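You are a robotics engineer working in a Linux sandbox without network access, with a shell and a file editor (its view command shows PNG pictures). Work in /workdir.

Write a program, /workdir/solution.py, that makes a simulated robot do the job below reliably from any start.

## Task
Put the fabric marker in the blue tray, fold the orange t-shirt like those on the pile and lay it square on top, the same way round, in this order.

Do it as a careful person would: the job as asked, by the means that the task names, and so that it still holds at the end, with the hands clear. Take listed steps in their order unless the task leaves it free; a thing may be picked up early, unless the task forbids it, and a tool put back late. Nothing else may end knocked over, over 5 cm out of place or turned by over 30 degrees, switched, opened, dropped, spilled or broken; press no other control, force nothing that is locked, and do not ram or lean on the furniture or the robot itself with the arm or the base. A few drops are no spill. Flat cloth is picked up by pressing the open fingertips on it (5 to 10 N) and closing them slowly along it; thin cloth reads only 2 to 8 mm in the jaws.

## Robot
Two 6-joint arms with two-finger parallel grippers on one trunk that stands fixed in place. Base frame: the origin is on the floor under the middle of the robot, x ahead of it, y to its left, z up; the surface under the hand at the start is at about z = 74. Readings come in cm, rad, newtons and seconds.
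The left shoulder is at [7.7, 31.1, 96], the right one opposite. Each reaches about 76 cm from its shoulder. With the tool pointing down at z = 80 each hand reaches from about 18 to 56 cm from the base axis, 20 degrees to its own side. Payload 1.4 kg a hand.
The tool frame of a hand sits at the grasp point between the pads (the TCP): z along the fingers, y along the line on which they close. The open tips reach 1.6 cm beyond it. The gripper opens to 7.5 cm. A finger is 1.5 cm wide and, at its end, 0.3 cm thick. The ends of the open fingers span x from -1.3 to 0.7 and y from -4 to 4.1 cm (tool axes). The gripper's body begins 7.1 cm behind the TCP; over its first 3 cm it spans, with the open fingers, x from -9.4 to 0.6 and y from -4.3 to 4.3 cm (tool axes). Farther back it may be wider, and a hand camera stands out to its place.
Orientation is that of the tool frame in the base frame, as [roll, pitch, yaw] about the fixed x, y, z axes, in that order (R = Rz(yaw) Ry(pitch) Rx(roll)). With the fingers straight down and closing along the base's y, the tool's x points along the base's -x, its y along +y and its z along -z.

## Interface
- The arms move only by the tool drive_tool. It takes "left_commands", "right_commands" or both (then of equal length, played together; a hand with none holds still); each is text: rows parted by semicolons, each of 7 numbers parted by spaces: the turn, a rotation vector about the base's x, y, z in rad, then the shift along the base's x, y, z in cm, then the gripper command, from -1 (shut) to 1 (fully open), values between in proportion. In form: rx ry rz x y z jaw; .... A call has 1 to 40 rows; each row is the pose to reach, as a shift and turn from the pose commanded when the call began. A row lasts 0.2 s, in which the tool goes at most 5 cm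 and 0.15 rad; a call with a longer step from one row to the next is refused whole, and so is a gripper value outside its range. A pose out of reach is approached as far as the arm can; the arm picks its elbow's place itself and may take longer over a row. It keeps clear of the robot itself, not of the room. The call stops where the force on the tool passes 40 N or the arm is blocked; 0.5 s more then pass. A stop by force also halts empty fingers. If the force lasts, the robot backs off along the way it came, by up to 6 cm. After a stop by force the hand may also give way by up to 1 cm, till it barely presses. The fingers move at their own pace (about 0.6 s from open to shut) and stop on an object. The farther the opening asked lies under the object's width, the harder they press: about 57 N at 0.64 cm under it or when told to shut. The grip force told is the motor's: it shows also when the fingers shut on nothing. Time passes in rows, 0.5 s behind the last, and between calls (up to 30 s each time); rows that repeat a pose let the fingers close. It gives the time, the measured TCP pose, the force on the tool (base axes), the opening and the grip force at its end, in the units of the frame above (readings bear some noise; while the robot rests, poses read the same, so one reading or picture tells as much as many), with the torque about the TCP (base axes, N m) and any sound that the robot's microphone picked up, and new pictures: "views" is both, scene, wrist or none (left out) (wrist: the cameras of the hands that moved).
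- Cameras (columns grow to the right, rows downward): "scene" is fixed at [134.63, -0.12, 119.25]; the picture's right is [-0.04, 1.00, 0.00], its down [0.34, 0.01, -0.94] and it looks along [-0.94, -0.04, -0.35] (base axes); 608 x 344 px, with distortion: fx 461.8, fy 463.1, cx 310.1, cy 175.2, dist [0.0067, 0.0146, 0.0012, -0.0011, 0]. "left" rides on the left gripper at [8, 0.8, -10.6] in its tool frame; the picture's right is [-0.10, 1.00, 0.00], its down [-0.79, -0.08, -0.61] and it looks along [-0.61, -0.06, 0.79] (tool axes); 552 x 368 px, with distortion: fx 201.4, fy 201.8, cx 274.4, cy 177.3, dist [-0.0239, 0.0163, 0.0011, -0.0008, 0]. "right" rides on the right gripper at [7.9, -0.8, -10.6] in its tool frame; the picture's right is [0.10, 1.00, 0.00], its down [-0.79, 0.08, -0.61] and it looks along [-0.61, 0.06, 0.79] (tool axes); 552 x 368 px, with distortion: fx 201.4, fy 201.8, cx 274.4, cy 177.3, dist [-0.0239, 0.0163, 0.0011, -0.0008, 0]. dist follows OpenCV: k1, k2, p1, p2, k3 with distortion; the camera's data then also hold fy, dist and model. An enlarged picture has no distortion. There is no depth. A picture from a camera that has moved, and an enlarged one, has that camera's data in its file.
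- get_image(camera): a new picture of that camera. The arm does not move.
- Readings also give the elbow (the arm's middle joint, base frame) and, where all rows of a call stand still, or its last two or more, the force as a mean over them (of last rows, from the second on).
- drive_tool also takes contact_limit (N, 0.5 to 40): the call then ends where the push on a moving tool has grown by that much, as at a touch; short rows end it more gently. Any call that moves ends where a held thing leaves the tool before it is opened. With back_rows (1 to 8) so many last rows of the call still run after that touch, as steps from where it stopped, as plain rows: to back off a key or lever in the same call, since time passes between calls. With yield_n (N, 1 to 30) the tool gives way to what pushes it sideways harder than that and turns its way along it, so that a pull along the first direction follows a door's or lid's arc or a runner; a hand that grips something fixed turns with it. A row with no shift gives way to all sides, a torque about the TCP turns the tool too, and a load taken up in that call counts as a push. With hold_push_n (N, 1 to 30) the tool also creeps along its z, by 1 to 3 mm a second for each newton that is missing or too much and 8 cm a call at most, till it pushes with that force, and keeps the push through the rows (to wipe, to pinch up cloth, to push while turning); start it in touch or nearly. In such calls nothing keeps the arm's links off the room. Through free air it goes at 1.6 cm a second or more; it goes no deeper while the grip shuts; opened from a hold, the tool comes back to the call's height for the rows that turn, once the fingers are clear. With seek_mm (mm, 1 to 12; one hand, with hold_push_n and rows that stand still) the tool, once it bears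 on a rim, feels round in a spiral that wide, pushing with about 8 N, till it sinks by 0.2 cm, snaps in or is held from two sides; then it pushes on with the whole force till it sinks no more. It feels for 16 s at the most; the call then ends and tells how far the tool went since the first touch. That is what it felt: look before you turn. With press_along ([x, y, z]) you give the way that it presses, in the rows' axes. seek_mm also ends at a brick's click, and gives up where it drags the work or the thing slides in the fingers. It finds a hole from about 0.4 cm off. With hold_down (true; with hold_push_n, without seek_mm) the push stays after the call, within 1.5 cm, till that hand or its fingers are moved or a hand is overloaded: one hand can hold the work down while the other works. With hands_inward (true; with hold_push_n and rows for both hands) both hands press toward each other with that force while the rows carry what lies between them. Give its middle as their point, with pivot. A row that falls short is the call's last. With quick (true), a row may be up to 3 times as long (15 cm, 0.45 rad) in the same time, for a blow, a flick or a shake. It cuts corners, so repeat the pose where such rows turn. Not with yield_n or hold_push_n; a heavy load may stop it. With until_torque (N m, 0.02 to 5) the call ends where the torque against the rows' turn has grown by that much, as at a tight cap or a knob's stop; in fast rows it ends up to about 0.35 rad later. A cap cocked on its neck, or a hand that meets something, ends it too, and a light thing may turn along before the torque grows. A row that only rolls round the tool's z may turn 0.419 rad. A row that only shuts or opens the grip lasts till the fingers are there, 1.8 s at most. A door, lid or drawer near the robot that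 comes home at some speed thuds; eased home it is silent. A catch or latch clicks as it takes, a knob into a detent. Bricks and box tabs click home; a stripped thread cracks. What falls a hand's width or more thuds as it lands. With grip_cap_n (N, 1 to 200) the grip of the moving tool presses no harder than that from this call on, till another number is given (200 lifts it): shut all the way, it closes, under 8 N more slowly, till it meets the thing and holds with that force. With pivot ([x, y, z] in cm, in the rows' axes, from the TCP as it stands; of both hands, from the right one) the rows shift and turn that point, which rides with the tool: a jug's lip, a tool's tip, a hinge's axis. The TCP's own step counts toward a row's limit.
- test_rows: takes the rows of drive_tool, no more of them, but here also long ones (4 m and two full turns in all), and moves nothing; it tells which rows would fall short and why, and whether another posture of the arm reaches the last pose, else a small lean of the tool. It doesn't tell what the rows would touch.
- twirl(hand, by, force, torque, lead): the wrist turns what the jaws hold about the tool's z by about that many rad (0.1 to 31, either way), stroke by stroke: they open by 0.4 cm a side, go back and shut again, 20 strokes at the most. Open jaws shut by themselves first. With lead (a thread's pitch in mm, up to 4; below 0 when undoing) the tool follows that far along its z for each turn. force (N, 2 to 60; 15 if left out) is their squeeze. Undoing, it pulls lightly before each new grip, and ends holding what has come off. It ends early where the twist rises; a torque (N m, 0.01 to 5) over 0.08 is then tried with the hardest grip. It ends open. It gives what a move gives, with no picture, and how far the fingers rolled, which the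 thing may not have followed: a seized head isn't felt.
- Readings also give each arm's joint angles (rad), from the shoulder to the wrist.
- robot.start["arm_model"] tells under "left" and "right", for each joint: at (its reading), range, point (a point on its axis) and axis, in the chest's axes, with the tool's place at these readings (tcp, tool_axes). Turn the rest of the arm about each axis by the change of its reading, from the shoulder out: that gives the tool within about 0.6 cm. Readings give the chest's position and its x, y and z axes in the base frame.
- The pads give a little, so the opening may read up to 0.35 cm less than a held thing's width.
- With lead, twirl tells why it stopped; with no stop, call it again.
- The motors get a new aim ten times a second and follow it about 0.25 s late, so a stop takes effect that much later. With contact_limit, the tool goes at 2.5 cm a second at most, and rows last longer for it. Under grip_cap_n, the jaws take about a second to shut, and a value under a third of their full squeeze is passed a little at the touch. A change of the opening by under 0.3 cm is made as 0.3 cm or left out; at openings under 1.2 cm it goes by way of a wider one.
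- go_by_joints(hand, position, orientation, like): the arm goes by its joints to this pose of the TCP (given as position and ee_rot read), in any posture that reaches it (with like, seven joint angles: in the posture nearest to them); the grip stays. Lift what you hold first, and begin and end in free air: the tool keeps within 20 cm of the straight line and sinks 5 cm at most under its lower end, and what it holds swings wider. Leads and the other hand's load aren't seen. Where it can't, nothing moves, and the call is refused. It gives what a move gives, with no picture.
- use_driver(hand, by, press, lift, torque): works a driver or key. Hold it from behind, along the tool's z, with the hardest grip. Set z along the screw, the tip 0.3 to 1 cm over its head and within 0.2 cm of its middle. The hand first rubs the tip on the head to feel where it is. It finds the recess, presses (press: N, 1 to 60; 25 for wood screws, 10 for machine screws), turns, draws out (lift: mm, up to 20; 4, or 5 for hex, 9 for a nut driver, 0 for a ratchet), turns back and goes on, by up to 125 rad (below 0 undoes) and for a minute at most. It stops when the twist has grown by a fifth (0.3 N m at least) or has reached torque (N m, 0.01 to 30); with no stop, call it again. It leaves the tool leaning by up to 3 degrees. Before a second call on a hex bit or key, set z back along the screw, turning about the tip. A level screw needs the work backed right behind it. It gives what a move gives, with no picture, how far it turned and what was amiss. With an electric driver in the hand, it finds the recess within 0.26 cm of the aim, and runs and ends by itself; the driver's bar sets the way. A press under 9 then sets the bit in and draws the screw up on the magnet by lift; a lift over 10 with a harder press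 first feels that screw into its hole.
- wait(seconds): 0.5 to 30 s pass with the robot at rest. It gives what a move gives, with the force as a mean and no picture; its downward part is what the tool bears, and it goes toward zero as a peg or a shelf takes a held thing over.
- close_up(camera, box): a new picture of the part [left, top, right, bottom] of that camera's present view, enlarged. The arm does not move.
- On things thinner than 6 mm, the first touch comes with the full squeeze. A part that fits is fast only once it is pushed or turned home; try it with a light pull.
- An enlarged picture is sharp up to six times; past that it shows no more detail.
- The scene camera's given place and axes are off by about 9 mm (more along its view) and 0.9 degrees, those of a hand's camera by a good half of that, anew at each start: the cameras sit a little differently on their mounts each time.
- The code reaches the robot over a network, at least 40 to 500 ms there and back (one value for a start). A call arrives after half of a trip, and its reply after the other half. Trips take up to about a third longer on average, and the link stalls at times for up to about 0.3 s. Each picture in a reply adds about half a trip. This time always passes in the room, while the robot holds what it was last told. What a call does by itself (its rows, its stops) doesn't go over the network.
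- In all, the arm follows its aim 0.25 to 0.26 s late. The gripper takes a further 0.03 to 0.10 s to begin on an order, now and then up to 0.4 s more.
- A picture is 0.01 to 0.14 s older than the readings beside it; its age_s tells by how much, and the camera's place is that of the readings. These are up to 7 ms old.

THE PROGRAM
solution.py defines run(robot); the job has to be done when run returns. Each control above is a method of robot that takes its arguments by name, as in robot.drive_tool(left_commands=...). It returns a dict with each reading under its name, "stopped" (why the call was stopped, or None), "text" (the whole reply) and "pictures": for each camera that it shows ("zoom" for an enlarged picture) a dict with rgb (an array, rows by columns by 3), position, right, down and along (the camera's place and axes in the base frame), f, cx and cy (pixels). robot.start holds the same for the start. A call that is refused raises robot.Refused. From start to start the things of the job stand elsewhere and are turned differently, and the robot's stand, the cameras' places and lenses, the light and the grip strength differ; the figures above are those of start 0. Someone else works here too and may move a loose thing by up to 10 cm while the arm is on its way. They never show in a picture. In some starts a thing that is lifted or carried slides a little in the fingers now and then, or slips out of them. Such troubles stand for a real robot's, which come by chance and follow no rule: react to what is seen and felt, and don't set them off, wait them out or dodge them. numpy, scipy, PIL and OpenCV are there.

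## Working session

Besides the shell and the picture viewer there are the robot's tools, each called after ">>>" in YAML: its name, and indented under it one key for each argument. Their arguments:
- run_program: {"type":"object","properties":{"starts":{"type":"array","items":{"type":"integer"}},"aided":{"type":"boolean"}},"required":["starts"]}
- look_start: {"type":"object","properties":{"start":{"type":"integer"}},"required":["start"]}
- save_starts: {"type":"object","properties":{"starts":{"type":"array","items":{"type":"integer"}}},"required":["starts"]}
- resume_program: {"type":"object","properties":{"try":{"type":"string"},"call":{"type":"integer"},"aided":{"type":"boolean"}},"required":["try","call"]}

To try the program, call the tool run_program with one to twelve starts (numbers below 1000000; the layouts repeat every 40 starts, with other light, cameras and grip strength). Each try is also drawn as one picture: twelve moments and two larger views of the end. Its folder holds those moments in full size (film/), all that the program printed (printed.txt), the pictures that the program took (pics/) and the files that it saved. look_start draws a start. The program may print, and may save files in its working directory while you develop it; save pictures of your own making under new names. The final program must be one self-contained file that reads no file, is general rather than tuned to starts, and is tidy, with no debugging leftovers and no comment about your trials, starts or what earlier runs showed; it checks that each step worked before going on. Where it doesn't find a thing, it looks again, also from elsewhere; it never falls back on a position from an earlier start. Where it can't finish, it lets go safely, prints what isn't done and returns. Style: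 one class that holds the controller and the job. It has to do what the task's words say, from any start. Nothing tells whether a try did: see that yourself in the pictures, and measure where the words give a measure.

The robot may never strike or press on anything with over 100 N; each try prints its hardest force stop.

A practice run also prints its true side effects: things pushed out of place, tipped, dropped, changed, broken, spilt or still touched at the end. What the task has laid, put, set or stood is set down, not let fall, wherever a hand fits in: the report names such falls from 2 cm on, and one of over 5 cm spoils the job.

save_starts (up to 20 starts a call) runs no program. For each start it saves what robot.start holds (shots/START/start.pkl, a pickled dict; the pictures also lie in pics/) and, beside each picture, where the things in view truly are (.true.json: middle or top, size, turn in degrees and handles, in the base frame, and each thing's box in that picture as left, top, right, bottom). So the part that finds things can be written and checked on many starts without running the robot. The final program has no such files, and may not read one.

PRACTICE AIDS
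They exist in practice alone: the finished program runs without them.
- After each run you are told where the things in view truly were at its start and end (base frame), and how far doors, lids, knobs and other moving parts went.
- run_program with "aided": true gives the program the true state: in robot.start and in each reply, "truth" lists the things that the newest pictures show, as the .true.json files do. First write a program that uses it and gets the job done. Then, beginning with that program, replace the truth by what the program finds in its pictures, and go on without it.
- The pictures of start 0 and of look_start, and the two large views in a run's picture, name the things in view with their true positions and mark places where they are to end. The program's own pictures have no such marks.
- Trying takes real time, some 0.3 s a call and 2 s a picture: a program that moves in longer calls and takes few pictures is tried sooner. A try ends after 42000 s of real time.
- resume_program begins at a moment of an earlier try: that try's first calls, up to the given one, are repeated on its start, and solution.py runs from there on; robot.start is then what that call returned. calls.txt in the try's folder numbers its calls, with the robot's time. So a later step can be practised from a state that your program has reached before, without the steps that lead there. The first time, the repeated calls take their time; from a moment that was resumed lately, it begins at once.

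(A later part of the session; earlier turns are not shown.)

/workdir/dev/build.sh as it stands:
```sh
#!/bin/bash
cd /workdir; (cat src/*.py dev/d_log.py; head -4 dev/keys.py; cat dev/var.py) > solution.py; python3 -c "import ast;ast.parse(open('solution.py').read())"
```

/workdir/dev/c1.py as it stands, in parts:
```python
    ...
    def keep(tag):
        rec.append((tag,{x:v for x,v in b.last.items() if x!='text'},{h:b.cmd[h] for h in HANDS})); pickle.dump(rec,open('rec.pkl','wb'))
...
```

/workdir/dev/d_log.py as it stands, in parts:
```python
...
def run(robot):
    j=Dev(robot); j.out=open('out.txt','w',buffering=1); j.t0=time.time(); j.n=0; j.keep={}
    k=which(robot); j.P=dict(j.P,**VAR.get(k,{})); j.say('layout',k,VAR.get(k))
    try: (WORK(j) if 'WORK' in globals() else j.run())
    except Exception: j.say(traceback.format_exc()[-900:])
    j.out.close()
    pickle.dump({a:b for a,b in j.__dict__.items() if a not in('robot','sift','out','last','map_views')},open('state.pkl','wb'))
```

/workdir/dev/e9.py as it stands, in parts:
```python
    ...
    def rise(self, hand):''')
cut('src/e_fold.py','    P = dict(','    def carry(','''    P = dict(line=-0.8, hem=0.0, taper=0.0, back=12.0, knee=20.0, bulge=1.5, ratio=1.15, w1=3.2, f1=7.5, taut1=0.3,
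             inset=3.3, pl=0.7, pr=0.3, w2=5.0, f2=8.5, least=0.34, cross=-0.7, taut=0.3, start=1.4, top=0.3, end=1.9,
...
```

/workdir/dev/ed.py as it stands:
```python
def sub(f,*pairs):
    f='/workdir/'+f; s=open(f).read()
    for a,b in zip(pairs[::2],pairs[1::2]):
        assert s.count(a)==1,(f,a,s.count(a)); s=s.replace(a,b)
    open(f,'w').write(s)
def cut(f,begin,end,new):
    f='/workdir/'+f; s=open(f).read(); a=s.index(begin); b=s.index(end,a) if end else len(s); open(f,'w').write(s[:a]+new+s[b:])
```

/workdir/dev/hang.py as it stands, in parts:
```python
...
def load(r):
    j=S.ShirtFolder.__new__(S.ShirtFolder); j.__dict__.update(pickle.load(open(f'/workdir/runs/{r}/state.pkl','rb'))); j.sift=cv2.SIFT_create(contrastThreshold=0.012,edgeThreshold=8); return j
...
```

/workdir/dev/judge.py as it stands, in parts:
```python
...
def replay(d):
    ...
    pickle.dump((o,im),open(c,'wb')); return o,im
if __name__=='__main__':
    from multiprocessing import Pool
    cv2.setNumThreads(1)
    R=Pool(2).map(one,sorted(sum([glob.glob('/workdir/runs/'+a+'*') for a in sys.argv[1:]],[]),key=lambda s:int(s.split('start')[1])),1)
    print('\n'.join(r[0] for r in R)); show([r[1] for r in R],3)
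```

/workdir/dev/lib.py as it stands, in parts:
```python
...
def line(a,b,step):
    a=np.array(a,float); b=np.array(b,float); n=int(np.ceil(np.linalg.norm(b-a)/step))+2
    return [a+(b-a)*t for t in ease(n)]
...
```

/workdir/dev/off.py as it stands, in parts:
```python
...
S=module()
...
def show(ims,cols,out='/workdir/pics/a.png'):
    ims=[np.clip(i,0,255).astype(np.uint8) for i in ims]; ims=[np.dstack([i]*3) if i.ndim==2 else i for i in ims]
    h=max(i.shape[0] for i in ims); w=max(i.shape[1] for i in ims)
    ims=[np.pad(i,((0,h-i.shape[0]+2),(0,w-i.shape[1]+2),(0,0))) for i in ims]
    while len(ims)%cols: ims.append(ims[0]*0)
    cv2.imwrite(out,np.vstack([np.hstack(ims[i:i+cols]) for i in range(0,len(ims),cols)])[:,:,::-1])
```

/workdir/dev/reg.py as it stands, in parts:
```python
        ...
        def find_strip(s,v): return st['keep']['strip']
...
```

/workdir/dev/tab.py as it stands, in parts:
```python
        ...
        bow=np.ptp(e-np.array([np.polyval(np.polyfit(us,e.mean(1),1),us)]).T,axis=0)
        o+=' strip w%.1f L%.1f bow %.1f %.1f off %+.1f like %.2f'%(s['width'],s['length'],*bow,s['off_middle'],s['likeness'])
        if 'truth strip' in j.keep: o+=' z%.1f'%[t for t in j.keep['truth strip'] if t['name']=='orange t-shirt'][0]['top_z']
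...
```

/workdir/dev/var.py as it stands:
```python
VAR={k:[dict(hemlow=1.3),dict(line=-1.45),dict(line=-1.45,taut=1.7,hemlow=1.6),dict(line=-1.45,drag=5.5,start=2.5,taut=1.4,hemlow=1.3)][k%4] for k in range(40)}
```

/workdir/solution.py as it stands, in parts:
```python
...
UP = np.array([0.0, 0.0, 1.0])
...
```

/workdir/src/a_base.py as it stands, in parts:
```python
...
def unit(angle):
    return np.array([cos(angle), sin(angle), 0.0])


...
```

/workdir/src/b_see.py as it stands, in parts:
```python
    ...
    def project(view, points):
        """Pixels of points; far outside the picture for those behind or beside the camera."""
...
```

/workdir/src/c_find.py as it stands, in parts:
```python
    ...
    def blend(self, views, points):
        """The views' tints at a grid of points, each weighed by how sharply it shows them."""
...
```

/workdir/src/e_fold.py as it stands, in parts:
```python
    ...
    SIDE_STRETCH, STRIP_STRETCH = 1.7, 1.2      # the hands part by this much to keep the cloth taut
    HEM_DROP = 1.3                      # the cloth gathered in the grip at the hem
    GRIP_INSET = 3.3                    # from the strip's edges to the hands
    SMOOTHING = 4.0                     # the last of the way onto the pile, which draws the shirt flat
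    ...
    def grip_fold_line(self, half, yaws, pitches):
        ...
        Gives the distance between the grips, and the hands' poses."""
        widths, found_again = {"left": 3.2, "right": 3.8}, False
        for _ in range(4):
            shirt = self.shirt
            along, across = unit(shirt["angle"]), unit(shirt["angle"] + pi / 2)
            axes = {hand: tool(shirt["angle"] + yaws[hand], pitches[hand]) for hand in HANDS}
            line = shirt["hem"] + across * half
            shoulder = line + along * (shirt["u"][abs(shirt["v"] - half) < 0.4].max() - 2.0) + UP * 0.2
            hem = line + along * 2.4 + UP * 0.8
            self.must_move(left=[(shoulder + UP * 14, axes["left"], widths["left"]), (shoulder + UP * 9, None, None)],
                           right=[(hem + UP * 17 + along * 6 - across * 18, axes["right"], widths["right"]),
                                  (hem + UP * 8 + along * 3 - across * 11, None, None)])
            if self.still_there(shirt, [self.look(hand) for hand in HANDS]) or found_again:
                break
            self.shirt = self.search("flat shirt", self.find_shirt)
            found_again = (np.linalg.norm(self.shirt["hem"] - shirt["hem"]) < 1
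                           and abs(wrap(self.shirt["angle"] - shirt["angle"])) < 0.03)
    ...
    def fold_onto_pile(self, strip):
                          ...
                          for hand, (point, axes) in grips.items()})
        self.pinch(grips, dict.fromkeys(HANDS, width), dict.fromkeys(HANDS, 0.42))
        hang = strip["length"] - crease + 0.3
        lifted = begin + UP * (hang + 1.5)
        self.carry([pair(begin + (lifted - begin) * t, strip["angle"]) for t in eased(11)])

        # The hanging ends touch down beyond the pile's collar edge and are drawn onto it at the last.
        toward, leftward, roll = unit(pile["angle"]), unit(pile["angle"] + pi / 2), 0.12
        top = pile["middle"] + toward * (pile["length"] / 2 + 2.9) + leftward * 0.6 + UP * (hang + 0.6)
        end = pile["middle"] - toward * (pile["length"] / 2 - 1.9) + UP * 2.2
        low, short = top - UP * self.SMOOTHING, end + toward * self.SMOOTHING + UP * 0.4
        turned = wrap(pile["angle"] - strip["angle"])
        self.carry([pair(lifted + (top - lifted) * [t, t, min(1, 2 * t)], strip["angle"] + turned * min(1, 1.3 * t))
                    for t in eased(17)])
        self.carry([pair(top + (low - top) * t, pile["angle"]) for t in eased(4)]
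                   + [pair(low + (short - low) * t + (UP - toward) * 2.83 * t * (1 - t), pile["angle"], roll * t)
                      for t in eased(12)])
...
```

```bash
cd /workdir/dev; export OMP_NUM_THREADS=1 OPENBLAS_NUM_THREADS=1; cat > strips.py <<'EOF'
from judge import *
def one(d):
    j,V=replay(d); i=max(i for i in range(2,len(V)) if [v['camera'] for v in V[i-2:i+1]]==['left','right','scene']); F=V[i-2:i+1]
    s=j.find_strip(F); t=S.unit(s['angle']); n=S.unit(s['angle']+np.pi/2); sc=8
    A,B=np.meshgrid(np.arange(-3,47,1/sc),np.arange(-13,13,1/sc),indexing='ij'); tint=j.blend(F[:2],s['hem']+A[...,None]*t+B[...,None]*n+S.UP*.4)[0]
    im=np.ascontiguousarray(np.clip(tint*170,0,255).astype(np.uint8))
    for y in(-8.7,8.7): cv2.line(im,(int((13+y)*sc),0),(int((13+y)*sc),400),(0,255,0),1)
    cv2.putText(im,os.path.basename(d)[9:],(4,16),0,.5,(255,0,255),1)
    z=F[2]['rgb']; z=cv2.resize(z,(int(z.shape[1]*200/z.shape[0]),200),interpolation=cv2.INTER_AREA)
    e=np.array([[s['v'][abs(s['u']-u)<.5].min(),s['v'][abs(s['u']-u)<.5].max()] for u in (1.5,5,10,15,21,28,35,40)])
    return os.path.basename(d)+' w%.1f R'%s['width']+str(e[:,0].round(1))+' L'+str(e[:,1].round(1)),im
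if __name__=='__main__':
    from multiprocessing import Pool
    cv2.setNumThreads(1)
    R=Pool(2).map(one,sorted(sum([glob.glob('/workdir/runs/'+a+'*') for a in sys.argv[1:]],[]),key=lambda s:int(s.split('start')[1])),1)
    print('\n'.join(r[0] for r in R)); show([r[1] for r in R],6)
EOF
python3 strips.py 027
```

```text
027_start80 w17.8 R[-8.3 -8.4 -8.5 -8.6 -8.8 -8.7 -8.5 -7.5] L[9.1 8.6 8.1 7.9 8.8 8.8 8.7 8.1]
027_start81 w17.4 R[-8.2 -8.3 -8.5 -8.6 -8.6 -8.5 -8.4 -8.4] L[9.5 8.7 8.1 7.9 8.5 8.5 8.6 8.5]
027_start82 w16.8 R[-8.  -8.1 -8.2 -8.3 -8.6 -8.3 -7.9 -8.1] L[8.4 8.2 7.8 7.6 8.3 8.4 8.4 7.4]
027_start83 w18.0 R[-8.6 -8.6 -8.3 -8.1 -8.4 -9.  -9.1 -8.7] L[9.6 8.6 8.5 8.4 8.6 8.8 9.1 8.8]
027_start84 w17.7 R[-8.9 -8.8 -8.2 -8.5 -8.6 -8.8 -8.3 -8.3] L[9.6 8.8 8.3 8.5 8.7 8.7 8.5 7.7]
027_start85 w17.1 R[-8.2 -8.1 -8.  -8.5 -8.5 -8.3 -8.1 -7.9] L[8.9 8.6 8.3 8.2 8.5 8.3 8.3 8.4]
027_start86 w17.9 R[-8.2 -8.4 -8.7 -8.9 -8.8 -8.6 -8.1 -7.9] L[10.2  8.9  8.3  8.8  8.9  8.8  8.6  7.3]
027_start87 w17.4 R[-8.7 -8.4 -7.7 -8.3 -8.8 -8.5 -8.1 -7.9] L[10.   8.8  8.3  8.   8.5  8.5  8.4  8.2]
027_start88 w18.0 R[-8.2 -8.6 -8.8 -9.1 -9.  -8.6 -8.5 -8.6] L[9.8 9.3 8.4 8.1 9.  8.8 8.5 8.5]
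027_start89 w17.4 R[-8.7 -8.9 -8.7 -8.6 -8.4 -8.2 -7.8 -7.8] L[10.1  9.   8.4  8.2  8.6  8.3  8.3  8.1]
027_start90 w17.5 R[-7.9 -8.  -8.3 -8.6 -8.7 -8.6 -8.2 -7.8] L[9.6 8.9 8.  8.  8.4 8.6 8.5 7.5]
027_start91 w17.6 R[-8.3 -8.4 -8.3 -8.7 -8.9 -8.4 -8.5 -8.4] L[9.3 8.4 8.  8.5 8.5 8.8 8.7 8.1]
```

View /workdir/pics/a.png

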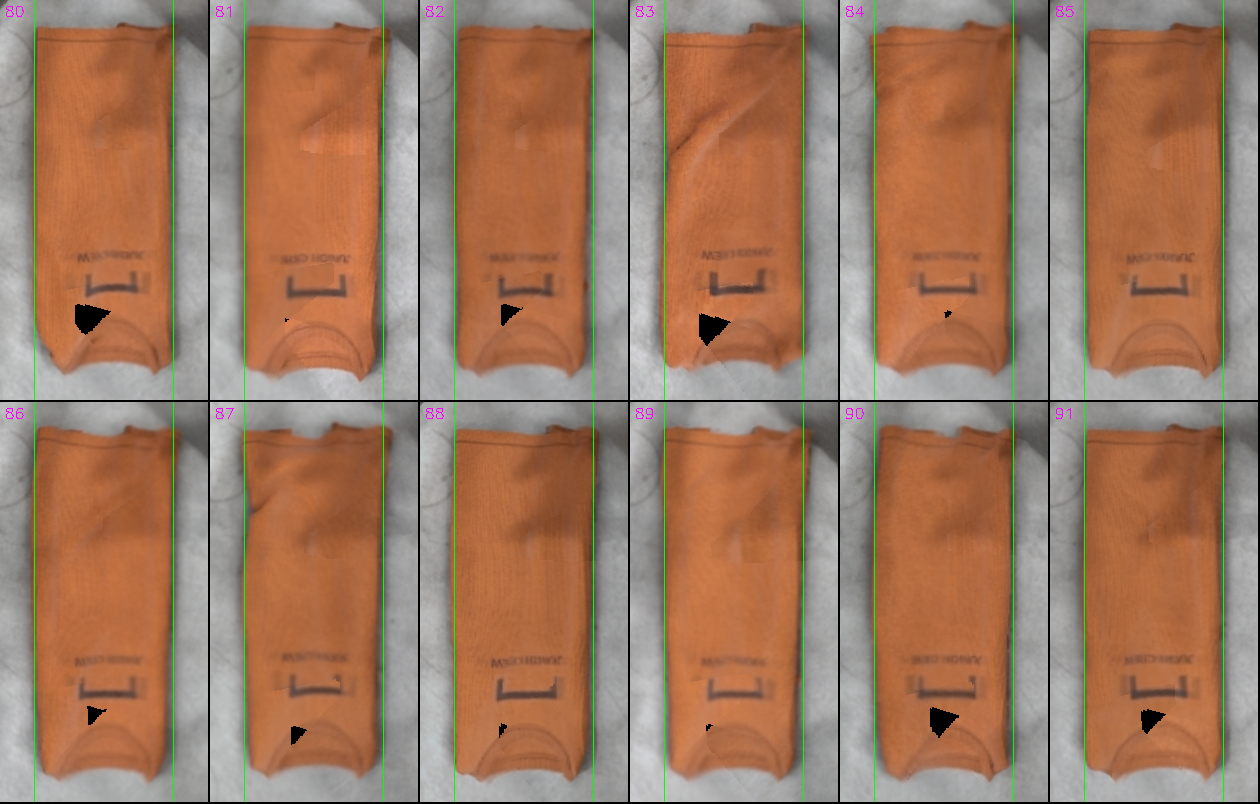

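```bash
cd /workdir; cp solution.py dev/final_027.py; cd dev; python3 - <<'EOF'
from ed import *
sub('src/e_fold.py',
'''    HEM_DROP = 1.3                      # the cloth gathered in the grip at the hem
''','''    HEM_INSET, HEM_DROP = 0.0, 1.3      # the hem is gripped farther in and held lower, to fold narrower
''','''hem = line + along * 2.4 + UP * 0.8''','''hem = line + along * 2.4 - across * self.HEM_INSET + UP * 0.8''',
'leftward * 0.6','leftward * 0.8')
sub('dev/d_log.py',"j.P=dict(j.P,**VAR.get(k,{}))","j.__dict__.update(VAR.get(k,{}))")
sub('dev/tab.py',"off %+.1f like %.2f'%(s['width'],s['length'],*bow,s['off_middle'],s['likeness'])","'%(s['width'],s['length'],*bow)")
open('var.py','w').write('''
VAR={k:[dict(HEM_DROP=2.0),dict(HEM_DROP=2.6,HEM_INSET=.5),dict(HEM_DROP=3.2,HEM_INSET=.9,BEND=1.15)][k%3] for k in range(40)}
''')
EOF
bash build.sh; tail -c 300 ../solution.py
```

```text
-13.19, 100.89]}
def which(robot):
    v=np.array([*robot.start["left_position"],*robot.start["right_position"]])
    return min(KEYS,key=lambda k:np.abs(v-KEYS[k]).sum())

VAR={k:[dict(HEM_DROP=2.0),dict(HEM_DROP=2.6,HEM_INSET=.5),dict(HEM_DROP=3.2,HEM_INSET=.9,BEND=1.15)][k%3] for k in range(40)}
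```

>>> run_program:
  starts: [92,93,94,95,96,97,98,99,100,101,102,103]
  aided: true

```text
start 92: the program ran to its end; ended at 199 s after 88 calls; force stops 0; side effects: none; picture: runs/029_start92/film.png
truly, at the start (base frame, cm): fabric marker middle [46.7, 37.9, 74.8], turned -47.0 degrees; blue tray top [57.6, -35.8, 74.4], turned -73.0 degrees; orange t-shirt middle [42.8, 1.0, 74.2], its own corners (two of the hem, then the upper outer ends) [[18.5, 16.0, 74.2], [20.9, -17.2, 74.2], [56.0, -23.3, 74.3], [52.5, 27.0, 74.3]], the middle of its top edge [63.1, 2.5, 74.2], 100% lying open; folded orange t-shirt middle [30.1, -30.0, 79.2], turned -90.0 degrees; folded orange t-shirt middle [30.2, -29.9, 77.1], turned -89.0 degrees; folded orange t-shirt middle [30.5, -30.6, 75.0], turned -91.0 degrees; blue tray middle [57.6, -35.8, 75.5], turned -73.0 degrees
truly, at the end (base frame, cm): fabric marker middle [56.3, -36.1, 75.2], turned -70.0 degrees; blue tray top [57.6, -35.8, 74.4], turned -73.0 degrees; orange t-shirt middle [28.9, -29.8, 81.6], its own corners (two of the hem, then the upper outer ends) [[37.4, -24.9, 80.4], [38.1, -34.0, 80.7], [33.8, -27.5, 81.2], [33.8, -36.3, 82.7]], the middle of its top edge [40.5, -29.0, 80.4], 28% lying open; folded orange t-shirt middle [30.0, -30.0, 79.2], turned -90.0 degrees; folded orange t-shirt middle [30.2, -29.9, 77.1], turned -89.0 degrees; folded orange t-shirt middle [30.5, -30.6, 75.0], turned -91.0 degrees; blue tray middle [57.6, -35.8, 75.5], turned -73.0 degrees
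Done: the marker is in the tray and the t-shirt lies folded on the pile.

start 93: the program ran to its end; ended at 180 s after 88 calls; force stops 0; side effects: none; picture: runs/029_start93/film.png
truly, at the start (base frame, cm): fabric marker middle [50.3, 35.1, 74.8], turned -2.0 degrees; blue tray top [66.0, -30.6, 74.4], turned -95.0 degrees; orange t-shirt middle [42.8, 1.0, 74.2], its own corners (two of the hem, then the upper outer ends) [[18.5, 16.0, 74.2], [20.9, -17.2, 74.2], [56.0, -23.3, 74.3], [52.5, 27.0, 74.3]], the middle of its top edge [63.1, 2.5, 74.2], 100% lying open; folded orange t-shirt middle [29.9, -31.5, 79.2], turned -89.0 degrees; folded orange t-shirt middle [30.0, -31.4, 77.1], turned -88.0 degrees; folded orange t-shirt middle [30.4, -32.1, 75.0], turned -91.0 degrees; blue tray middle [66.0, -30.6, 75.5], turned -95.0 degrees
truly, at the end (base frame, cm): fabric marker middle [65.1, -30.9, 75.2], turned 83.0 degrees; blue tray top [66.0, -30.6, 74.4], turned -95.0 degrees; orange t-shirt middle [29.0, -31.3, 81.5], its own corners (two of the hem, then the upper outer ends) [[37.1, -21.5, 79.3], [38.8, -37.7, 80.7], [34.0, -27.0, 80.6], [35.9, -35.7, 82.2]], the middle of its top edge [40.6, -30.8, 80.4], 30% lying open; folded orange t-shirt middle [29.8, -31.5, 79.2], turned -89.0 degrees; folded orange t-shirt middle [30.0, -31.4, 77.1], turned -88.0 degrees; folded orange t-shirt middle [30.4, -32.1, 75.0], turned -91.0 degrees
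Done: the marker is in the tray and the t-shirt lies folded on the pile.

start 94: the program ran to its end; ended at 199 s after 88 calls; force stops 0; side effects: none; picture: runs/029_start94/film.png
truly, at the start (base frame, cm): fabric marker middle [44.3, 34.3, 74.8], turned -45.0 degrees; orange t-shirt middle [42.8, 1.0, 74.2], its own corners (two of the hem, then the upper outer ends) [[18.5, 16.0, 74.2], [20.9, -17.2, 74.2], [56.0, -23.3, 74.3], [52.5, 27.0, 74.3]], the middle of its top edge [63.1, 2.5, 74.2], 100% lying open; folded orange t-shirt middle [31.6, -37.1, 79.2], turned -87.0 degrees; folded orange t-shirt middle [31.7, -36.8, 77.1], turned -86.0 degrees; folded orange t-shirt middle [32.3, -37.5, 75.0], turned -88.0 degrees; blue tray middle [58.8, -36.7, 75.5], turned -67.0 degrees
truly, at the end (base frame, cm): fabric marker middle [58.1, -37.2, 75.2], turned -66.0 degrees; blue tray top [58.8, -36.7, 74.4], turned -67.0 degrees; orange t-shirt middle [30.7, -37.1, 81.7], its own corners (two of the hem, then the upper outer ends) [[38.6, -35.6, 80.9], [39.9, -40.4, 81.3], [36.0, -32.7, 81.9], [35.8, -43.7, 82.9]], the middle of its top edge [41.9, -36.4, 80.4], 26% lying open; folded orange t-shirt middle [31.5, -37.1, 79.2], turned -87.0 degrees; folded orange t-shirt middle [31.6, -36.8, 77.1], turned -86.0 degrees; folded orange t-shirt middle [32.3, -37.5, 75.0], turned -88.0 degrees; blue tray middle [58.8, -36.7, 75.5], turned -67.0 degrees
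Done: the marker is in the tray and the t-shirt lies folded on the pile.

start 95: the program ran to its end; ended at 216 s after 90 calls; force stops 0; side effects: none; picture: runs/029_start95/film.png
truly, at the start (base frame, cm): fabric marker middle [40.8, 28.8, 74.8], turned 2.0 degrees; blue tray top [59.4, -40.0, 74.4], turned -115.0 degrees; orange t-shirt middle [42.8, 1.0, 74.2], its own corners (two of the hem, then the upper outer ends) [[18.5, 16.0, 74.2], [20.9, -17.2, 74.2], [56.0, -23.3, 74.3], [52.5, 27.0, 74.3]], the middle of its top edge [63.1, 2.5, 74.2], 100% lying open; folded orange t-shirt middle [31.3, -31.3, 79.2], turned -85.0 degrees; folded orange t-shirt middle [31.4, -30.9, 77.1], turned -84.0 degrees; folded orange t-shirt middle [32.1, -31.6, 75.0], turned -86.0 degrees
truly, at the end (base frame, cm): fabric marker middle [58.7, -39.4, 75.2], turned 65.0 degrees; blue tray top [58.9, -39.9, 74.4], turned -115.0 degrees; orange t-shirt middle [31.0, -32.1, 81.5], its own corners (two of the hem, then the upper outer ends) [[40.0, -27.4, 80.7], [40.3, -38.0, 80.7], [37.2, -29.8, 80.8], [38.0, -35.4, 82.0]], the middle of its top edge [41.8, -29.1, 80.4], 29% lying open; folded orange t-shirt middle [31.3, -31.4, 79.2], turned -85.0 degrees; folded orange t-shirt middle [31.4, -30.9, 77.1], turned -84.0 degrees; folded orange t-shirt middle [32.1, -31.6, 75.0], turned -86.0 degrees; blue tray middle [58.9, -39.9, 75.5], turned -115.0 degrees
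Done: the marker is in the tray and the t-shirt lies folded on the pile.

start 96: the program ran to its end; ended at 194 s after 88 calls; force stops 0; side effects: none; picture: runs/029_start96/film.png
truly, at the start (base frame, cm): fabric marker middle [47.2, 36.9, 74.8], turned -24.0 degrees; blue tray top [58.4, -38.3, 74.4], turned -88.0 degrees; orange t-shirt middle [42.8, 1.0, 74.2], its own corners (two of the hem, then the upper outer ends) [[18.5, 16.0, 74.2], [20.9, -17.2, 74.2], [56.0, -23.3, 74.3], [52.5, 27.0, 74.3]], the middle of its top edge [63.1, 2.5, 74.2], 100% lying open; folded orange t-shirt middle [31.0, -35.1, 79.2], turned -84.0 degrees; folded orange t-shirt middle [31.1, -34.6, 77.1], turned -83.0 degrees; folded orange t-shirt middle [31.8, -35.3, 75.0], turned -86.0 degrees
truly, at the end (base frame, cm): fabric marker middle [57.6, -38.4, 75.2], turned -90.0 degrees; orange t-shirt middle [31.0, -35.7, 81.7], its own corners (two of the hem, then the upper outer ends) [[39.7, -31.4, 80.4], [40.0, -41.0, 80.8], [35.9, -34.1, 81.0], [36.6, -40.8, 81.9]], the middle of its top edge [42.3, -33.6, 80.2], 28% lying open; folded orange t-shirt middle [31.0, -35.1, 79.2], turned -84.0 degrees; folded orange t-shirt middle [31.1, -34.6, 77.1], turned -83.0 degrees; folded orange t-shirt middle [31.8, -35.3, 75.0], turned -86.0 degrees; blue tray middle [58.2, -38.3, 75.5], turned -88.0 degrees
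Done: the marker is in the tray and the t-shirt lies folded on the pile.

start 97: the program ran to its end; ended at 235 s after 92 calls; force stops 0; side effects: none; picture: runs/029_start97/film.png
truly, at the start (base frame, cm): fabric marker middle [61.7, 32.9, 74.8], turned -3.0 degrees; blue tray top [52.6, -41.4, 74.4], turned -87.0 degrees; orange t-shirt middle [42.8, 1.0, 74.2], its own corners (two of the hem, then the upper outer ends) [[18.5, 16.0, 74.2], [20.9, -17.2, 74.2], [56.0, -23.3, 74.3], [52.5, 27.0, 74.3]], the middle of its top edge [63.1, 2.5, 74.2], 100% lying open; folded orange t-shirt middle [31.1, -37.2, 79.2], turned -88.0 degrees; folded orange t-shirt middle [31.2, -37.0, 77.1], turned -87.0 degrees; folded orange t-shirt middle [31.7, -37.8, 75.0], turned -89.0 degrees; blue tray middle [52.6, -41.4, 75.5], turned -87.0 degrees
truly, at the end (base frame, cm): fabric marker middle [51.7, -41.4, 75.2], turned -88.0 degrees; blue tray top [52.8, -41.4, 74.4], turned -87.0 degrees; orange t-shirt middle [30.3, -37.3, 81.6], its own corners (two of the hem, then the upper outer ends) [[39.4, -30.6, 80.7], [39.2, -46.4, 81.2], [36.3, -37.2, 81.4], [36.0, -42.8, 82.6]], the middle of its top edge [41.1, -36.5, 80.4], 28% lying open; folded orange t-shirt middle [31.1, -37.2, 79.2], turned -88.0 degrees; folded orange t-shirt middle [31.2, -37.0, 77.1], turned -87.0 degrees; folded orange t-shirt middle [31.7, -37.8, 75.0], turned -89.0 degrees; blue tray middle [52.8, -41.4, 75.5], turned -87.0 degrees
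Done: the marker is in the tray and the t-shirt lies folded on the pile.

start 98: the program ran to its end; ended at 187 s after 88 calls; force stops 0; side effects: none; picture: runs/029_start98/film.png
truly, at the start (base frame, cm): fabric marker middle [39.5, 29.2, 74.8], turned -51.0 degrees; blue tray top [56.6, -39.5, 74.4], turned -100.0 degrees; orange t-shirt middle [42.8, 1.0, 74.2], its own corners (two of the hem, then the upper outer ends) [[18.5, 16.0, 74.2], [20.9, -17.2, 74.2], [56.0, -23.3, 74.3], [52.5, 27.0, 74.3]], the middle of its top edge [63.1, 2.5, 74.2], 100% lying open; folded orange t-shirt middle [31.7, -35.9, 79.2], turned -85.0 degrees; folded orange t-shirt middle [31.7, -35.4, 77.1], turned -83.0 degrees; folded orange t-shirt middle [32.4, -36.1, 75.0], turned -86.0 degrees; blue tray middle [56.6, -39.5, 75.5], turned -100.0 degrees
truly, at the end (base frame, cm): fabric marker middle [56.0, -40.2, 75.2], turned -100.0 degrees; blue tray top [57.0, -39.7, 74.4], turned -100.0 degrees; orange t-shirt middle [31.5, -36.5, 81.6], its own corners (two of the hem, then the upper outer ends) [[36.6, -34.2, 80.6], [40.1, -46.4, 80.9], [37.6, -32.8, 80.8], [36.9, -43.0, 82.2]], the middle of its top edge [43.1, -33.4, 80.2], 28% lying open; folded orange t-shirt middle [31.7, -35.9, 79.2], turned -85.0 degrees; folded orange t-shirt middle [31.7, -35.4, 77.1], turned -83.0 degrees; folded orange t-shirt middle [32.4, -36.1, 75.0], turned -86.0 degrees; blue tray middle [57.0, -39.7, 75.5], turned -100.0 degrees
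Done: the marker is in the tray and the t-shirt lies folded on the pile.

start 99: the program ran to its end; ended at 209 s after 92 calls; force stops 0; side effects: none; picture: runs/029_start99/film.png
truly, at the start (base frame, cm): fabric marker middle [50.3, 37.1, 74.8], turned -15.0 degrees; blue tray top [56.4, -36.2, 74.4], turned -93.0 degrees; orange t-shirt middle [42.8, 1.0, 74.2], its own corners (two of the hem, then the upper outer ends) [[18.5, 16.0, 74.2], [20.9, -17.2, 74.2], [56.0, -23.3, 74.3], [52.5, 27.0, 74.3]], the middle of its top edge [63.1, 2.5, 74.2], 100% lying open; folded orange t-shirt middle [31.1, -32.8, 79.2], turned -97.0 degrees; folded orange t-shirt middle [30.9, -33.3, 77.1], turned -96.0 degrees; folded orange t-shirt middle [31.4, -34.1, 75.0], turned -99.0 degrees; blue tray middle [56.4, -36.2, 75.5], turned -93.0 degrees
truly, at the end (base frame, cm): fabric marker middle [55.5, -36.3, 75.2], turned -94.0 degrees; blue tray top [56.4, -36.2, 74.4], turned -93.0 degrees; orange t-shirt middle [30.3, -33.4, 81.6], its own corners (two of the hem, then the upper outer ends) [[38.4, -31.0, 80.4], [38.4, -43.4, 80.6], [34.7, -32.6, 81.2], [36.3, -39.5, 82.2]], the middle of its top edge [41.6, -34.3, 80.4], 29% lying open; folded orange t-shirt middle [31.1, -32.8, 79.2], turned -97.0 degrees; folded orange t-shirt middle [30.9, -33.3, 77.1], turned -96.0 degrees; folded orange t-shirt middle [31.4, -34.1, 75.0], turned -99.0 degrees; blue tray middle [56.4, -36.2, 75.5], turned -93.0 degrees
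Done: the marker is in the tray and the t-shirt lies folded on the pile.

start 100: the program ran to its end; ended at 177 s after 88 calls; force stops 0; side effects: none; picture: runs/029_start100/film.png
truly, at the start (base frame, cm): fabric marker middle [50.1, 33.1, 74.8], turned -30.0 degrees; blue tray top [56.2, -38.3, 74.4], turned -68.0 degrees; orange t-shirt middle [42.8, 1.0, 74.2], its own corners (two of the hem, then the upper outer ends) [[18.5, 16.0, 74.2], [20.9, -17.2, 74.2], [56.0, -23.3, 74.3], [52.5, 27.0, 74.3]], the middle of its top edge [63.1, 2.5, 74.2], 100% lying open; folded orange t-shirt middle [31.2, -33.3, 79.2], turned -95.0 degrees; folded orange t-shirt middle [31.1, -33.6, 77.1], turned -94.0 degrees; folded orange t-shirt middle [31.6, -34.4, 75.0], turned -96.0 degrees; blue tray middle [56.2, -38.3, 75.5], turned -68.0 degrees
truly, at the end (base frame, cm): fabric marker middle [55.5, -39.1, 75.2], turned -67.0 degrees; blue tray top [56.2, -38.3, 74.4], turned -68.0 degrees; orange t-shirt middle [30.2, -33.8, 81.7], its own corners (two of the hem, then the upper outer ends) [[39.8, -30.4, 80.6], [37.9, -38.9, 80.6], [37.0, -31.7, 81.3], [36.8, -38.7, 82.3]], the middle of its top edge [41.5, -34.3, 80.4], 28% lying open; folded orange t-shirt middle [31.2, -33.3, 79.2], turned -95.0 degrees; folded orange t-shirt middle [31.1, -33.6, 77.1], turned -94.0 degrees; folded orange t-shirt middle [31.6, -34.4, 75.0], turned -96.0 degrees; blue tray middle [56.2, -38.3, 75.5], turned -68.0 degrees
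Done: the marker is in the tray and the t-shirt lies folded on the pile.

start 101: the program ran to its end; ended at 142 s after 100 calls; force stops 0; side effects: none; picture: runs/029_start101/film.png
truly, at the start (base frame, cm): fabric marker middle [37.6, 26.2, 74.8], turned 4.0 degrees; blue tray top [55.3, -41.2, 74.4], turned -105.0 degrees; orange t-shirt middle [42.8, 1.0, 74.2], its own corners (two of the hem, then the upper outer ends) [[18.5, 16.0, 74.2], [20.9, -17.2, 74.2], [56.0, -23.3, 74.3], [52.5, 27.0, 74.3]], the middle of its top edge [63.1, 2.5, 74.2], 100% lying open; folded orange t-shirt middle [30.5, -34.2, 79.2], turned -92.0 degrees; folded orange t-shirt middle [30.3, -34.3, 77.1], turned -91.0 degrees; folded orange t-shirt middle [30.9, -35.1, 75.0], turned -94.0 degrees; blue tray middle [55.3, -41.2, 75.5], turned -105.0 degrees
truly, at the end (base frame, cm): fabric marker middle [37.6, 26.2, 74.8], turned 4.0 degrees; blue tray top [55.3, -41.2, 74.4], turned -105.0 degrees; orange t-shirt middle [42.8, 1.0, 74.2], its own corners (two of the hem, then the upper outer ends) [[18.5, 16.0, 74.2], [20.9, -17.2, 74.2], [56.0, -23.3, 74.3], [52.5, 27.0, 74.3]], the middle of its top edge [63.1, 2.5, 74.2], 100% lying open; folded orange t-shirt middle [30.5, -34.2, 79.2], turned -92.0 degrees; folded orange t-shirt middle [30.3, -34.3, 77.1], turned -91.0 degrees; folded orange t-shirt middle [30.9, -35.1, 75.0], turned -94.0 degrees; blue tray middle [55.3, -41.2, 75.5], turned -105.0 degrees
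Not done: putting the marker in the tray and folding the t-shirt neatly onto the pile, since the marker did not get into the tray.

start 102: the program ran to its end; ended at 206 s after 92 calls; force stops 0; side effects: none; picture: runs/029_start102/film.png
truly, at the start (base frame, cm): fabric marker middle [55.3, 36.5, 74.8], turned 2.0 degrees; blue tray top [53.8, -39.1, 74.4], turned -84.0 degrees; orange t-shirt middle [42.8, 1.0, 74.2], its own corners (two of the hem, then the upper outer ends) [[18.5, 16.0, 74.2], [20.9, -17.2, 74.2], [56.0, -23.3, 74.3], [52.5, 27.0, 74.3]], the middle of its top edge [63.1, 2.5, 74.2], 100% lying open; folded orange t-shirt middle [30.8, -30.4, 79.2], turned -87.0 degrees; folded orange t-shirt middle [30.9, -30.2, 77.1], turned -86.0 degrees; folded orange t-shirt middle [31.5, -30.9, 75.0], turned -89.0 degrees
truly, at the end (base frame, cm): fabric marker middle [53.1, -39.2, 75.2], turned -84.0 degrees; orange t-shirt middle [30.6, -30.0, 81.5], its own corners (two of the hem, then the upper outer ends) [[39.2, -24.9, 80.9], [40.9, -32.7, 81.0], [37.5, -27.3, 80.8], [36.2, -35.5, 82.8]], the middle of its top edge [41.2, -27.9, 80.6], 27% lying open; folded orange t-shirt middle [30.8, -30.4, 79.2], turned -87.0 degrees; folded orange t-shirt middle [30.9, -30.2, 77.1], turned -86.0 degrees; folded orange t-shirt middle [31.5, -30.9, 75.0], turned -89.0 degrees; blue tray middle [53.8, -39.1, 75.5], turned -84.0 degrees
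Done: the marker is in the tray and the t-shirt lies folded on the pile.

start 103: the program ran to its end; ended at 185 s after 88 calls; force stops 0; side effects: none; picture: runs/029_start103/film.png
truly, at the start (base frame, cm): fabric marker middle [56.4, 33.1, 74.8], turned 3.0 degrees; blue tray top [54.0, -35.9, 74.4], turned -96.0 degrees; orange t-shirt middle [42.8, 1.0, 74.2], its own corners (two of the hem, then the upper outer ends) [[18.5, 16.0, 74.2], [20.9, -17.2, 74.2], [56.0, -23.3, 74.3], [52.5, 27.0, 74.3]], the middle of its top edge [63.1, 2.5, 74.2], 100% lying open; folded orange t-shirt middle [31.6, -35.3, 79.2], turned -97.0 degrees; folded orange t-shirt middle [31.4, -35.8, 77.1], turned -96.0 degrees; folded orange t-shirt middle [31.9, -36.6, 75.0], turned -99.0 degrees; blue tray middle [54.0, -35.9, 75.5], turned -96.0 degrees
truly, at the end (base frame, cm): fabric marker middle [53.3, -36.1, 75.2], turned -95.0 degrees; blue tray top [54.2, -35.9, 74.4], turned -96.0 degrees; orange t-shirt middle [30.0, -35.0, 81.5], its own corners (two of the hem, then the upper outer ends) [[38.5, -30.0, 80.8], [38.7, -40.9, 80.6], [35.7, -30.7, 81.1], [34.9, -41.3, 82.7]], the middle of its top edge [41.4, -35.0, 80.4], 28% lying open; folded orange t-shirt middle [31.6, -35.3, 79.2], turned -97.0 degrees; folded orange t-shirt middle [31.4, -35.8, 77.1], turned -96.0 degrees; folded orange t-shirt middle [31.9, -36.6, 75.0], turned -99.0 degrees; blue tray middle [54.2, -35.9, 75.5], turned -96.0 degrees
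Done: the marker is in the tray and the t-shirt lies folded on the pile.
```

```bash
cd /workdir/dev; export OMP_NUM_THREADS=1 OPENBLAS_NUM_THREADS=1; head -32 ../runs/029_start101/out.txt | cut -c1-190; python3 cor.py 029; python3 tab.py 029; ls ../runs/029_start101/pics | grep png | tr '\n' ' '
```

```text
layout 29 {'HEM_DROP': 3.2, 'HEM_INSET': 0.9, 'BEND': 1.15}
tour:682 t=3.5 real=7 | l [33. 38. 98.2] d[0. 0. 0.2] a0 w7.49 Fz-1 | r [ 30.8 -27.1 100. ] d[-0.2 -0.1 0. ] a3 w7.49 Fz2
tour:682 t=7.3 real=18 | l [46.3 31.9 96.1] d[ 0.3 -0.1 0.1] a2 w7.49 Fz-1 | r [ 48.9 -34. 96. ] d[-0.1 -0. 0. ] a0 w7.49 Fz-1
tour:682 t=11.1 real=29 | l [43. 13.9 96.1] d[ 0. -0.1 0.1] a1 w7.49 Fz-0 | r [ 42. -15.8 96. ] d[0. 0.2 0. ] a0 w7.49 Fz-0
tour:682 t=15.3 real=40 | l [31. 14.1 94.9] d[-0. 0.1 -0.1] a0 w7.49 Fz0 | r [ 29.9 -20.1 94.9] d[-0.1 -0.1 -0.1] a0 w7.49 Fz0
rest:676 t=18.3 real=49 | l [27.1 45. 98.9] d[ 0.1 -0. -0.1] a0 w7.49 Fz-2 | r [ 27. -45.3 99. ] d[-0. -0.3 -0. ] a0 w7.49 Fz-2
  > shirt {'hem': [18.72, -0.36, 74.23], 'angle': 0.08, 'length': 43.84, 'half_span': 25.38}
  > pile {'middle': [29.09, -33.9, 79.6], 'angle': -0.03, 'length': 22.22, 'width': 17.83}
  > tray {'middle': [54.42, -40.71, 74.4], 'angle': 1.33, 'length': 19.85, 'width': 9.28}
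  > marker {'middle': [36.83, 26.59, 74.0], 'angle': 3.24, 'score': 1.39}
  > hold right None
  > hold left [0.1 0.  0. ]
  > hold left [0.1 0.  0. ]
pick_marker:1018 t=30.0 real=103 | l [36.6 26.4 82.4] d[-0.3 -0.1 0. ] a0 w7.49 Fz0
  > sight left 0.2
pick_marker:1030 t=31.5 real=108 | l [36.4 26.5 78.1] d[-0.3 0.1 -0.2] a1 w4.37 Fz1
lower:1042 t=33.9 real=112 | l [36.8 26.4 74.5] d[ 0.2 -0. 0.1] a0 w4.37 Fz1
pick_marker:1033 t=35.3 real=115 | l [36.8 26.5 74.4] d[0.1 0. 0. ] a1 w0.00 Fz0
rise:1089 t=37.3 real=119 | l [37. 26.4 84.4] d[0.3 0. 0. ] a0 w7.49 Fz0
  > sight left 0.3
rise:1092 t=40.4 real=128 | l [27.1 45.2 99.1] d[0.1 0.2 0.1] a1 w7.49 Fz-1
  > tray {'middle': [54.42, -40.72, 74.4], 'angle': 1.32, 'length': 19.84, 'width': 9.27}
  > hold right None
  > hold left [0.06 0.   0.  ]
  > hold left [0.06 0.   0.  ]
pick_marker:1018 t=43.8 real=138 | l [36.6 26.2 82.2] d[-0.2 -0.2 -0.1] a0 w7.49 Fz1
  > sight left 0.2
pick_marker:1030 t=45.3 real=142 | l [36.7 26.4 78.4] d[ 0. -0. 0.] a0 w4.44 Fz0
lower:1042 t=47.7 real=147 | l [36.5 26.5 74.4] d[-0.1 0.1 0. ] a0 w4.44 Fz1
pick_marker:1033 t=49.1 real=150 | l [36.4 26.4 74.2] d[-0.2 0. -0.1] a1 w0.00 Fz0
rise:1089 t=51.1 real=155 | l [36.9 26.4 84.4] d[ 0.2 -0. 0. ] a0 w7.49 Fz-0
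  > sight left 0.1
029 92   strip w17.0 v [ 1.4 -1.1] u [-23.2 -22.8] | final v [ 5.1 -4. ] u [ 7.4  8.1] box [-8.4  9.7] top 83.8 {HEM_DROP=2.0}
029 93   strip w17.1 v [ 1.8 -0.7] u [-23.3 -22.7] | final v [ 9.9 -6.4] u [ 7.5  8.9] box [-9.5 10.5] top 84.0 {HEM_DROP=2.0}
029 94   strip w16.6 v [ 0.3 -0.6] u [-23.2 -22.6] | final v [ 1.1 -3.7] u [ 7.2  8.2] box [-8.4  9.1] top 83.8 {HEM_DROP=3.2,HEM_INSET=0.9,BEND=1.15}
029 95   strip w18.7 v [ 1.1 -1.3] u [-23.5 -22. ] | final v [ 3.2 -7.4] u [ 9.   8.4] box [-10.6  10.8] top 83.3 {HEM_DROP=2.0}
029 96   strip w17.3 v [ 1.1 -1.5] u [-23.1 -22.7] | final v [ 2.8 -6.8] u [ 9.   8.3] box [-9.   8.4] top 83.8 {HEM_DROP=3.2,HEM_INSET=0.9,BEND=1.15}
029 97   strip w17.0 v [ 1.8 -3. ] u [-23.  -22.9] | final v [ 6.3 -9.5] u [ 8.5  7.8] box [-8.5 10.1] top 83.8 {HEM_DROP=3.2,HEM_INSET=0.9,BEND=1.15}
029 98   strip w16.6 v [-0.1  0.6] u [-23.1 -22.4] | final v [  1.3 -11.2] u [ 5.   7.5] box [-9.6  9.1] top 83.7 {HEM_DROP=3.2,HEM_INSET=0.9,BEND=1.15}
029 99   strip w17.5 v [ 0.5 -1.7] u [-22.9 -23.2] | final v [ 2.7 -9.6] u [ 7.   8.5] box [-9.5  8.6] top 83.7 {HEM_DROP=2.6,HEM_INSET=0.5}
029 100  strip w17.1 v [ 1.1 -1.1] u [-23.3 -22.8] | final v [ 3.6 -5. ] u [ 8.3  7.2] box [-10.9   9.7] top 84.0 {HEM_DROP=2.6,HEM_INSET=0.5}
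029 102  strip w16.8 v [ 0.3  0.1] u [-23.1 -22.6] | final v [ 5.1 -2.8] u [  8.7  10. ] box [-8.6 10.8] top 83.8 {HEM_DROP=3.2,HEM_INSET=0.9,BEND=1.15}
029 103  strip w17.1 v [ 2.1 -1.3] u [-23.4 -22. ] | final v [ 6.1 -4.7] u [ 6.2  7.7] box [-8.7 10.3] top 83.9 {HEM_DROP=2.0}
029 92 0.37/0.37 0.54/0.82                      strip w17.0 L43.4 bow 0.8 1.0  z76.5 | u -11.8 11.7 v -8.9 9.9 W18.8 like 0.93 off +1.0 +0.5 z83.8 
029 93 0.37/0.33 0.59/0.74                      strip w17.1 L43.7 bow 0.8 1.1  z76.6 | u -11.5 12.0 v -10.1 11.0 W21.0 like 0.90 off +1.5 +0.2 z84.0 
029 94 0.39/0.34 0.62/0.73                      strip w16.6 L43.0 bow 0.8 0.6  z77.2 | u -11.2 11.8 v -9.7 9.1 W18.7 like 0.93 off +1.2 +0.8 z83.8 
029 95 0.36/0.40 0.82/0.53                      strip w18.7 L42.9 bow 1.7 1.9  z76.6 | u -10.8 11.9 v -11.3 10.2 W21.5 like 0.93 off +1.2 +0.8 z83.3 
029 96 0.33/0.30 0.52/0.70                      strip w17.3 L43.3 bow 0.9 0.5  z76.7 | u -10.9 12.6 v -10.3 9.0 W19.2 like 0.95 off +2.2 +0.2 z83.8 
029 97 0.36/0.27 0.36/0.39 0.54/0.72            strip w17.0 L43.7 bow 0.7 0.8  z76.6 | u -11.2 11.6 v -10.1 10.6 W20.7 like 0.94 off +1.0 +0.2 z83.8 
029 98 0.35/0.38 0.54/0.65                      strip w16.6 L43.7 bow 1.6 1.4  z76.4 | u -10.8 12.5 v -11.3 8.9 W20.2 like 0.92 off +2.2 +1.0 z83.7 
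029 99 0.36/0.27 0.36/0.48 0.75/0.78            strip w17.5 L43.4 bow 1.4 1.1  z76.8 | u -11.3 11.9 v -10.4 9.4 W19.8 like 0.94 off +1.2 +0.0 z83.7 
029 1000.32/0.35 0.66/0.62                      strip w17.1 L43.3 bow 1.0 1.0  z76.5 | u -11.4 11.5 v -10.9 9.9 W20.8 like 0.92 off +1.0 +0.0 z84.0 
029 101                                         
029 1020.33/0.22 0.33/0.42 0.57/0.75            strip w16.8 L43.5 bow 1.3 1.2  z76.6 | u -10.9 12.6 v -9.0 10.5 W19.5 like 0.88 off +1.2 +1.0 z83.8 
029 1030.30/0.37 0.52/0.74                      strip w17.1 L43.7 bow 1.1 1.1  z76.2 | u -11.3 12.0 v -9.2 10.6 W19.9 like 0.85 off +0.8 +0.5 z83.9 
000_left.png 000_right.png 000_scene.png 002_left.png 003_right.png 006_left.png 007_right.png 009_left.png 010_right.png 013_left.png 014_right.png 016_left.png 017_right.png 018_zoom.png 019_zoom.png 022_left.png 028_left.png 031_zoom.png 032_zoom.png 034_left.png 040_left.png 043_zoom.png 044_zoom.png 046_left.png 052_left.png 055_zoom.png 056_zoom.png 058_left.png 064_left.png 067_zoom.png 068_zoom.png 070_left.png 076_left.png 079_zoom.png 080_zoom.png 082_left.png 088_left.png 091_zoom.png 092_zoom.png 094_left.png 100_left.png 103_zoom.png 104_zoom.png 106_left.png 112_left.png 114_zoom.png 115_zoom.png 118_right.png 
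```

>>> save_starts:
  starts: [101]

```text
shots/101: start.pkl, pics/000_scene.true.json, pics/000_right.true.json, pics/000_left.true.json
```

```bash
cd /workdir/dev; export OMP_NUM_THREADS=1 OPENBLAS_NUM_THREADS=1; python3 - <<'EOF'
from hang import *
from off import show
j=load('029_start101'); v=j.keep['looks'][0]; print(j.mount_shift, {h:(e*S.ERROR_SPREAD).round(3) for h,e in j.arm_error.items()})
im=v['rgb'].copy(); m=j.finger_mask['left']; im[m&~S.ndimage.binary_erosion(m)]=(0,255,0)
a=cv2.imread('/workdir/runs/029_start101/pics/000_left.png')[...,::-1].copy()
for x in (-3.9,3.9):
    p=j.project(v,v['tcp']+v['error'][:3] if 0 else np.array([0,0,0.])) 
fs=sorted(__import__('glob').glob('/workdir/runs/029_start101/film/*'))
print(fs)
ims=[im,a]+[cv2.resize(cv2.imread(f)[...,::-1],(552,368)) for f in fs[2:6]]
show(ims,3)
EOF
```

```text
{'left': array([0., 0., 0.]), 'right': array([ 0.21,  0.23, -0.44])} {'left': array([ 0.  ,  0.01,  0.  ,  0.03, -0.03,  0.03, -0.83,  0.16,  0.42, -0.  ,  0.  , -0.  , -0.11,  0.49, -1.27,  0.  , -0.01,  1.  ]), 'right': array([ 0.  , -0.  , -0.  , -0.04, -0.  ,  0.02,  0.4 ,  0.09, -0.09,  0.  , -0.  , -0.  , -1.9 ,  0.23,  0.32,  0.  , -0.02,  1.  ])}
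['/workdir/runs/029_start101/film/00_0s.png', '/workdir/runs/029_start101/film/01_15s.png', '/workdir/runs/029_start101/film/02_35s.png', '/workdir/runs/029_start101/film/03_40s.png', '/workdir/runs/029_start101/film/04_54s.png', '/workdir/runs/029_start101/film/05_68s.png', '/workdir/runs/029_start101/film/06_82s.png', '/workdir/runs/029_start101/film/07_96s.png', '/workdir/runs/029_start101/film/08_109s.png', '/workdir/runs/029_start101/film/09_116s.png', '/workdir/runs/029_start101/film/10_130s.png', '/workdir/runs/029_start101/film/11_142s.png']
```

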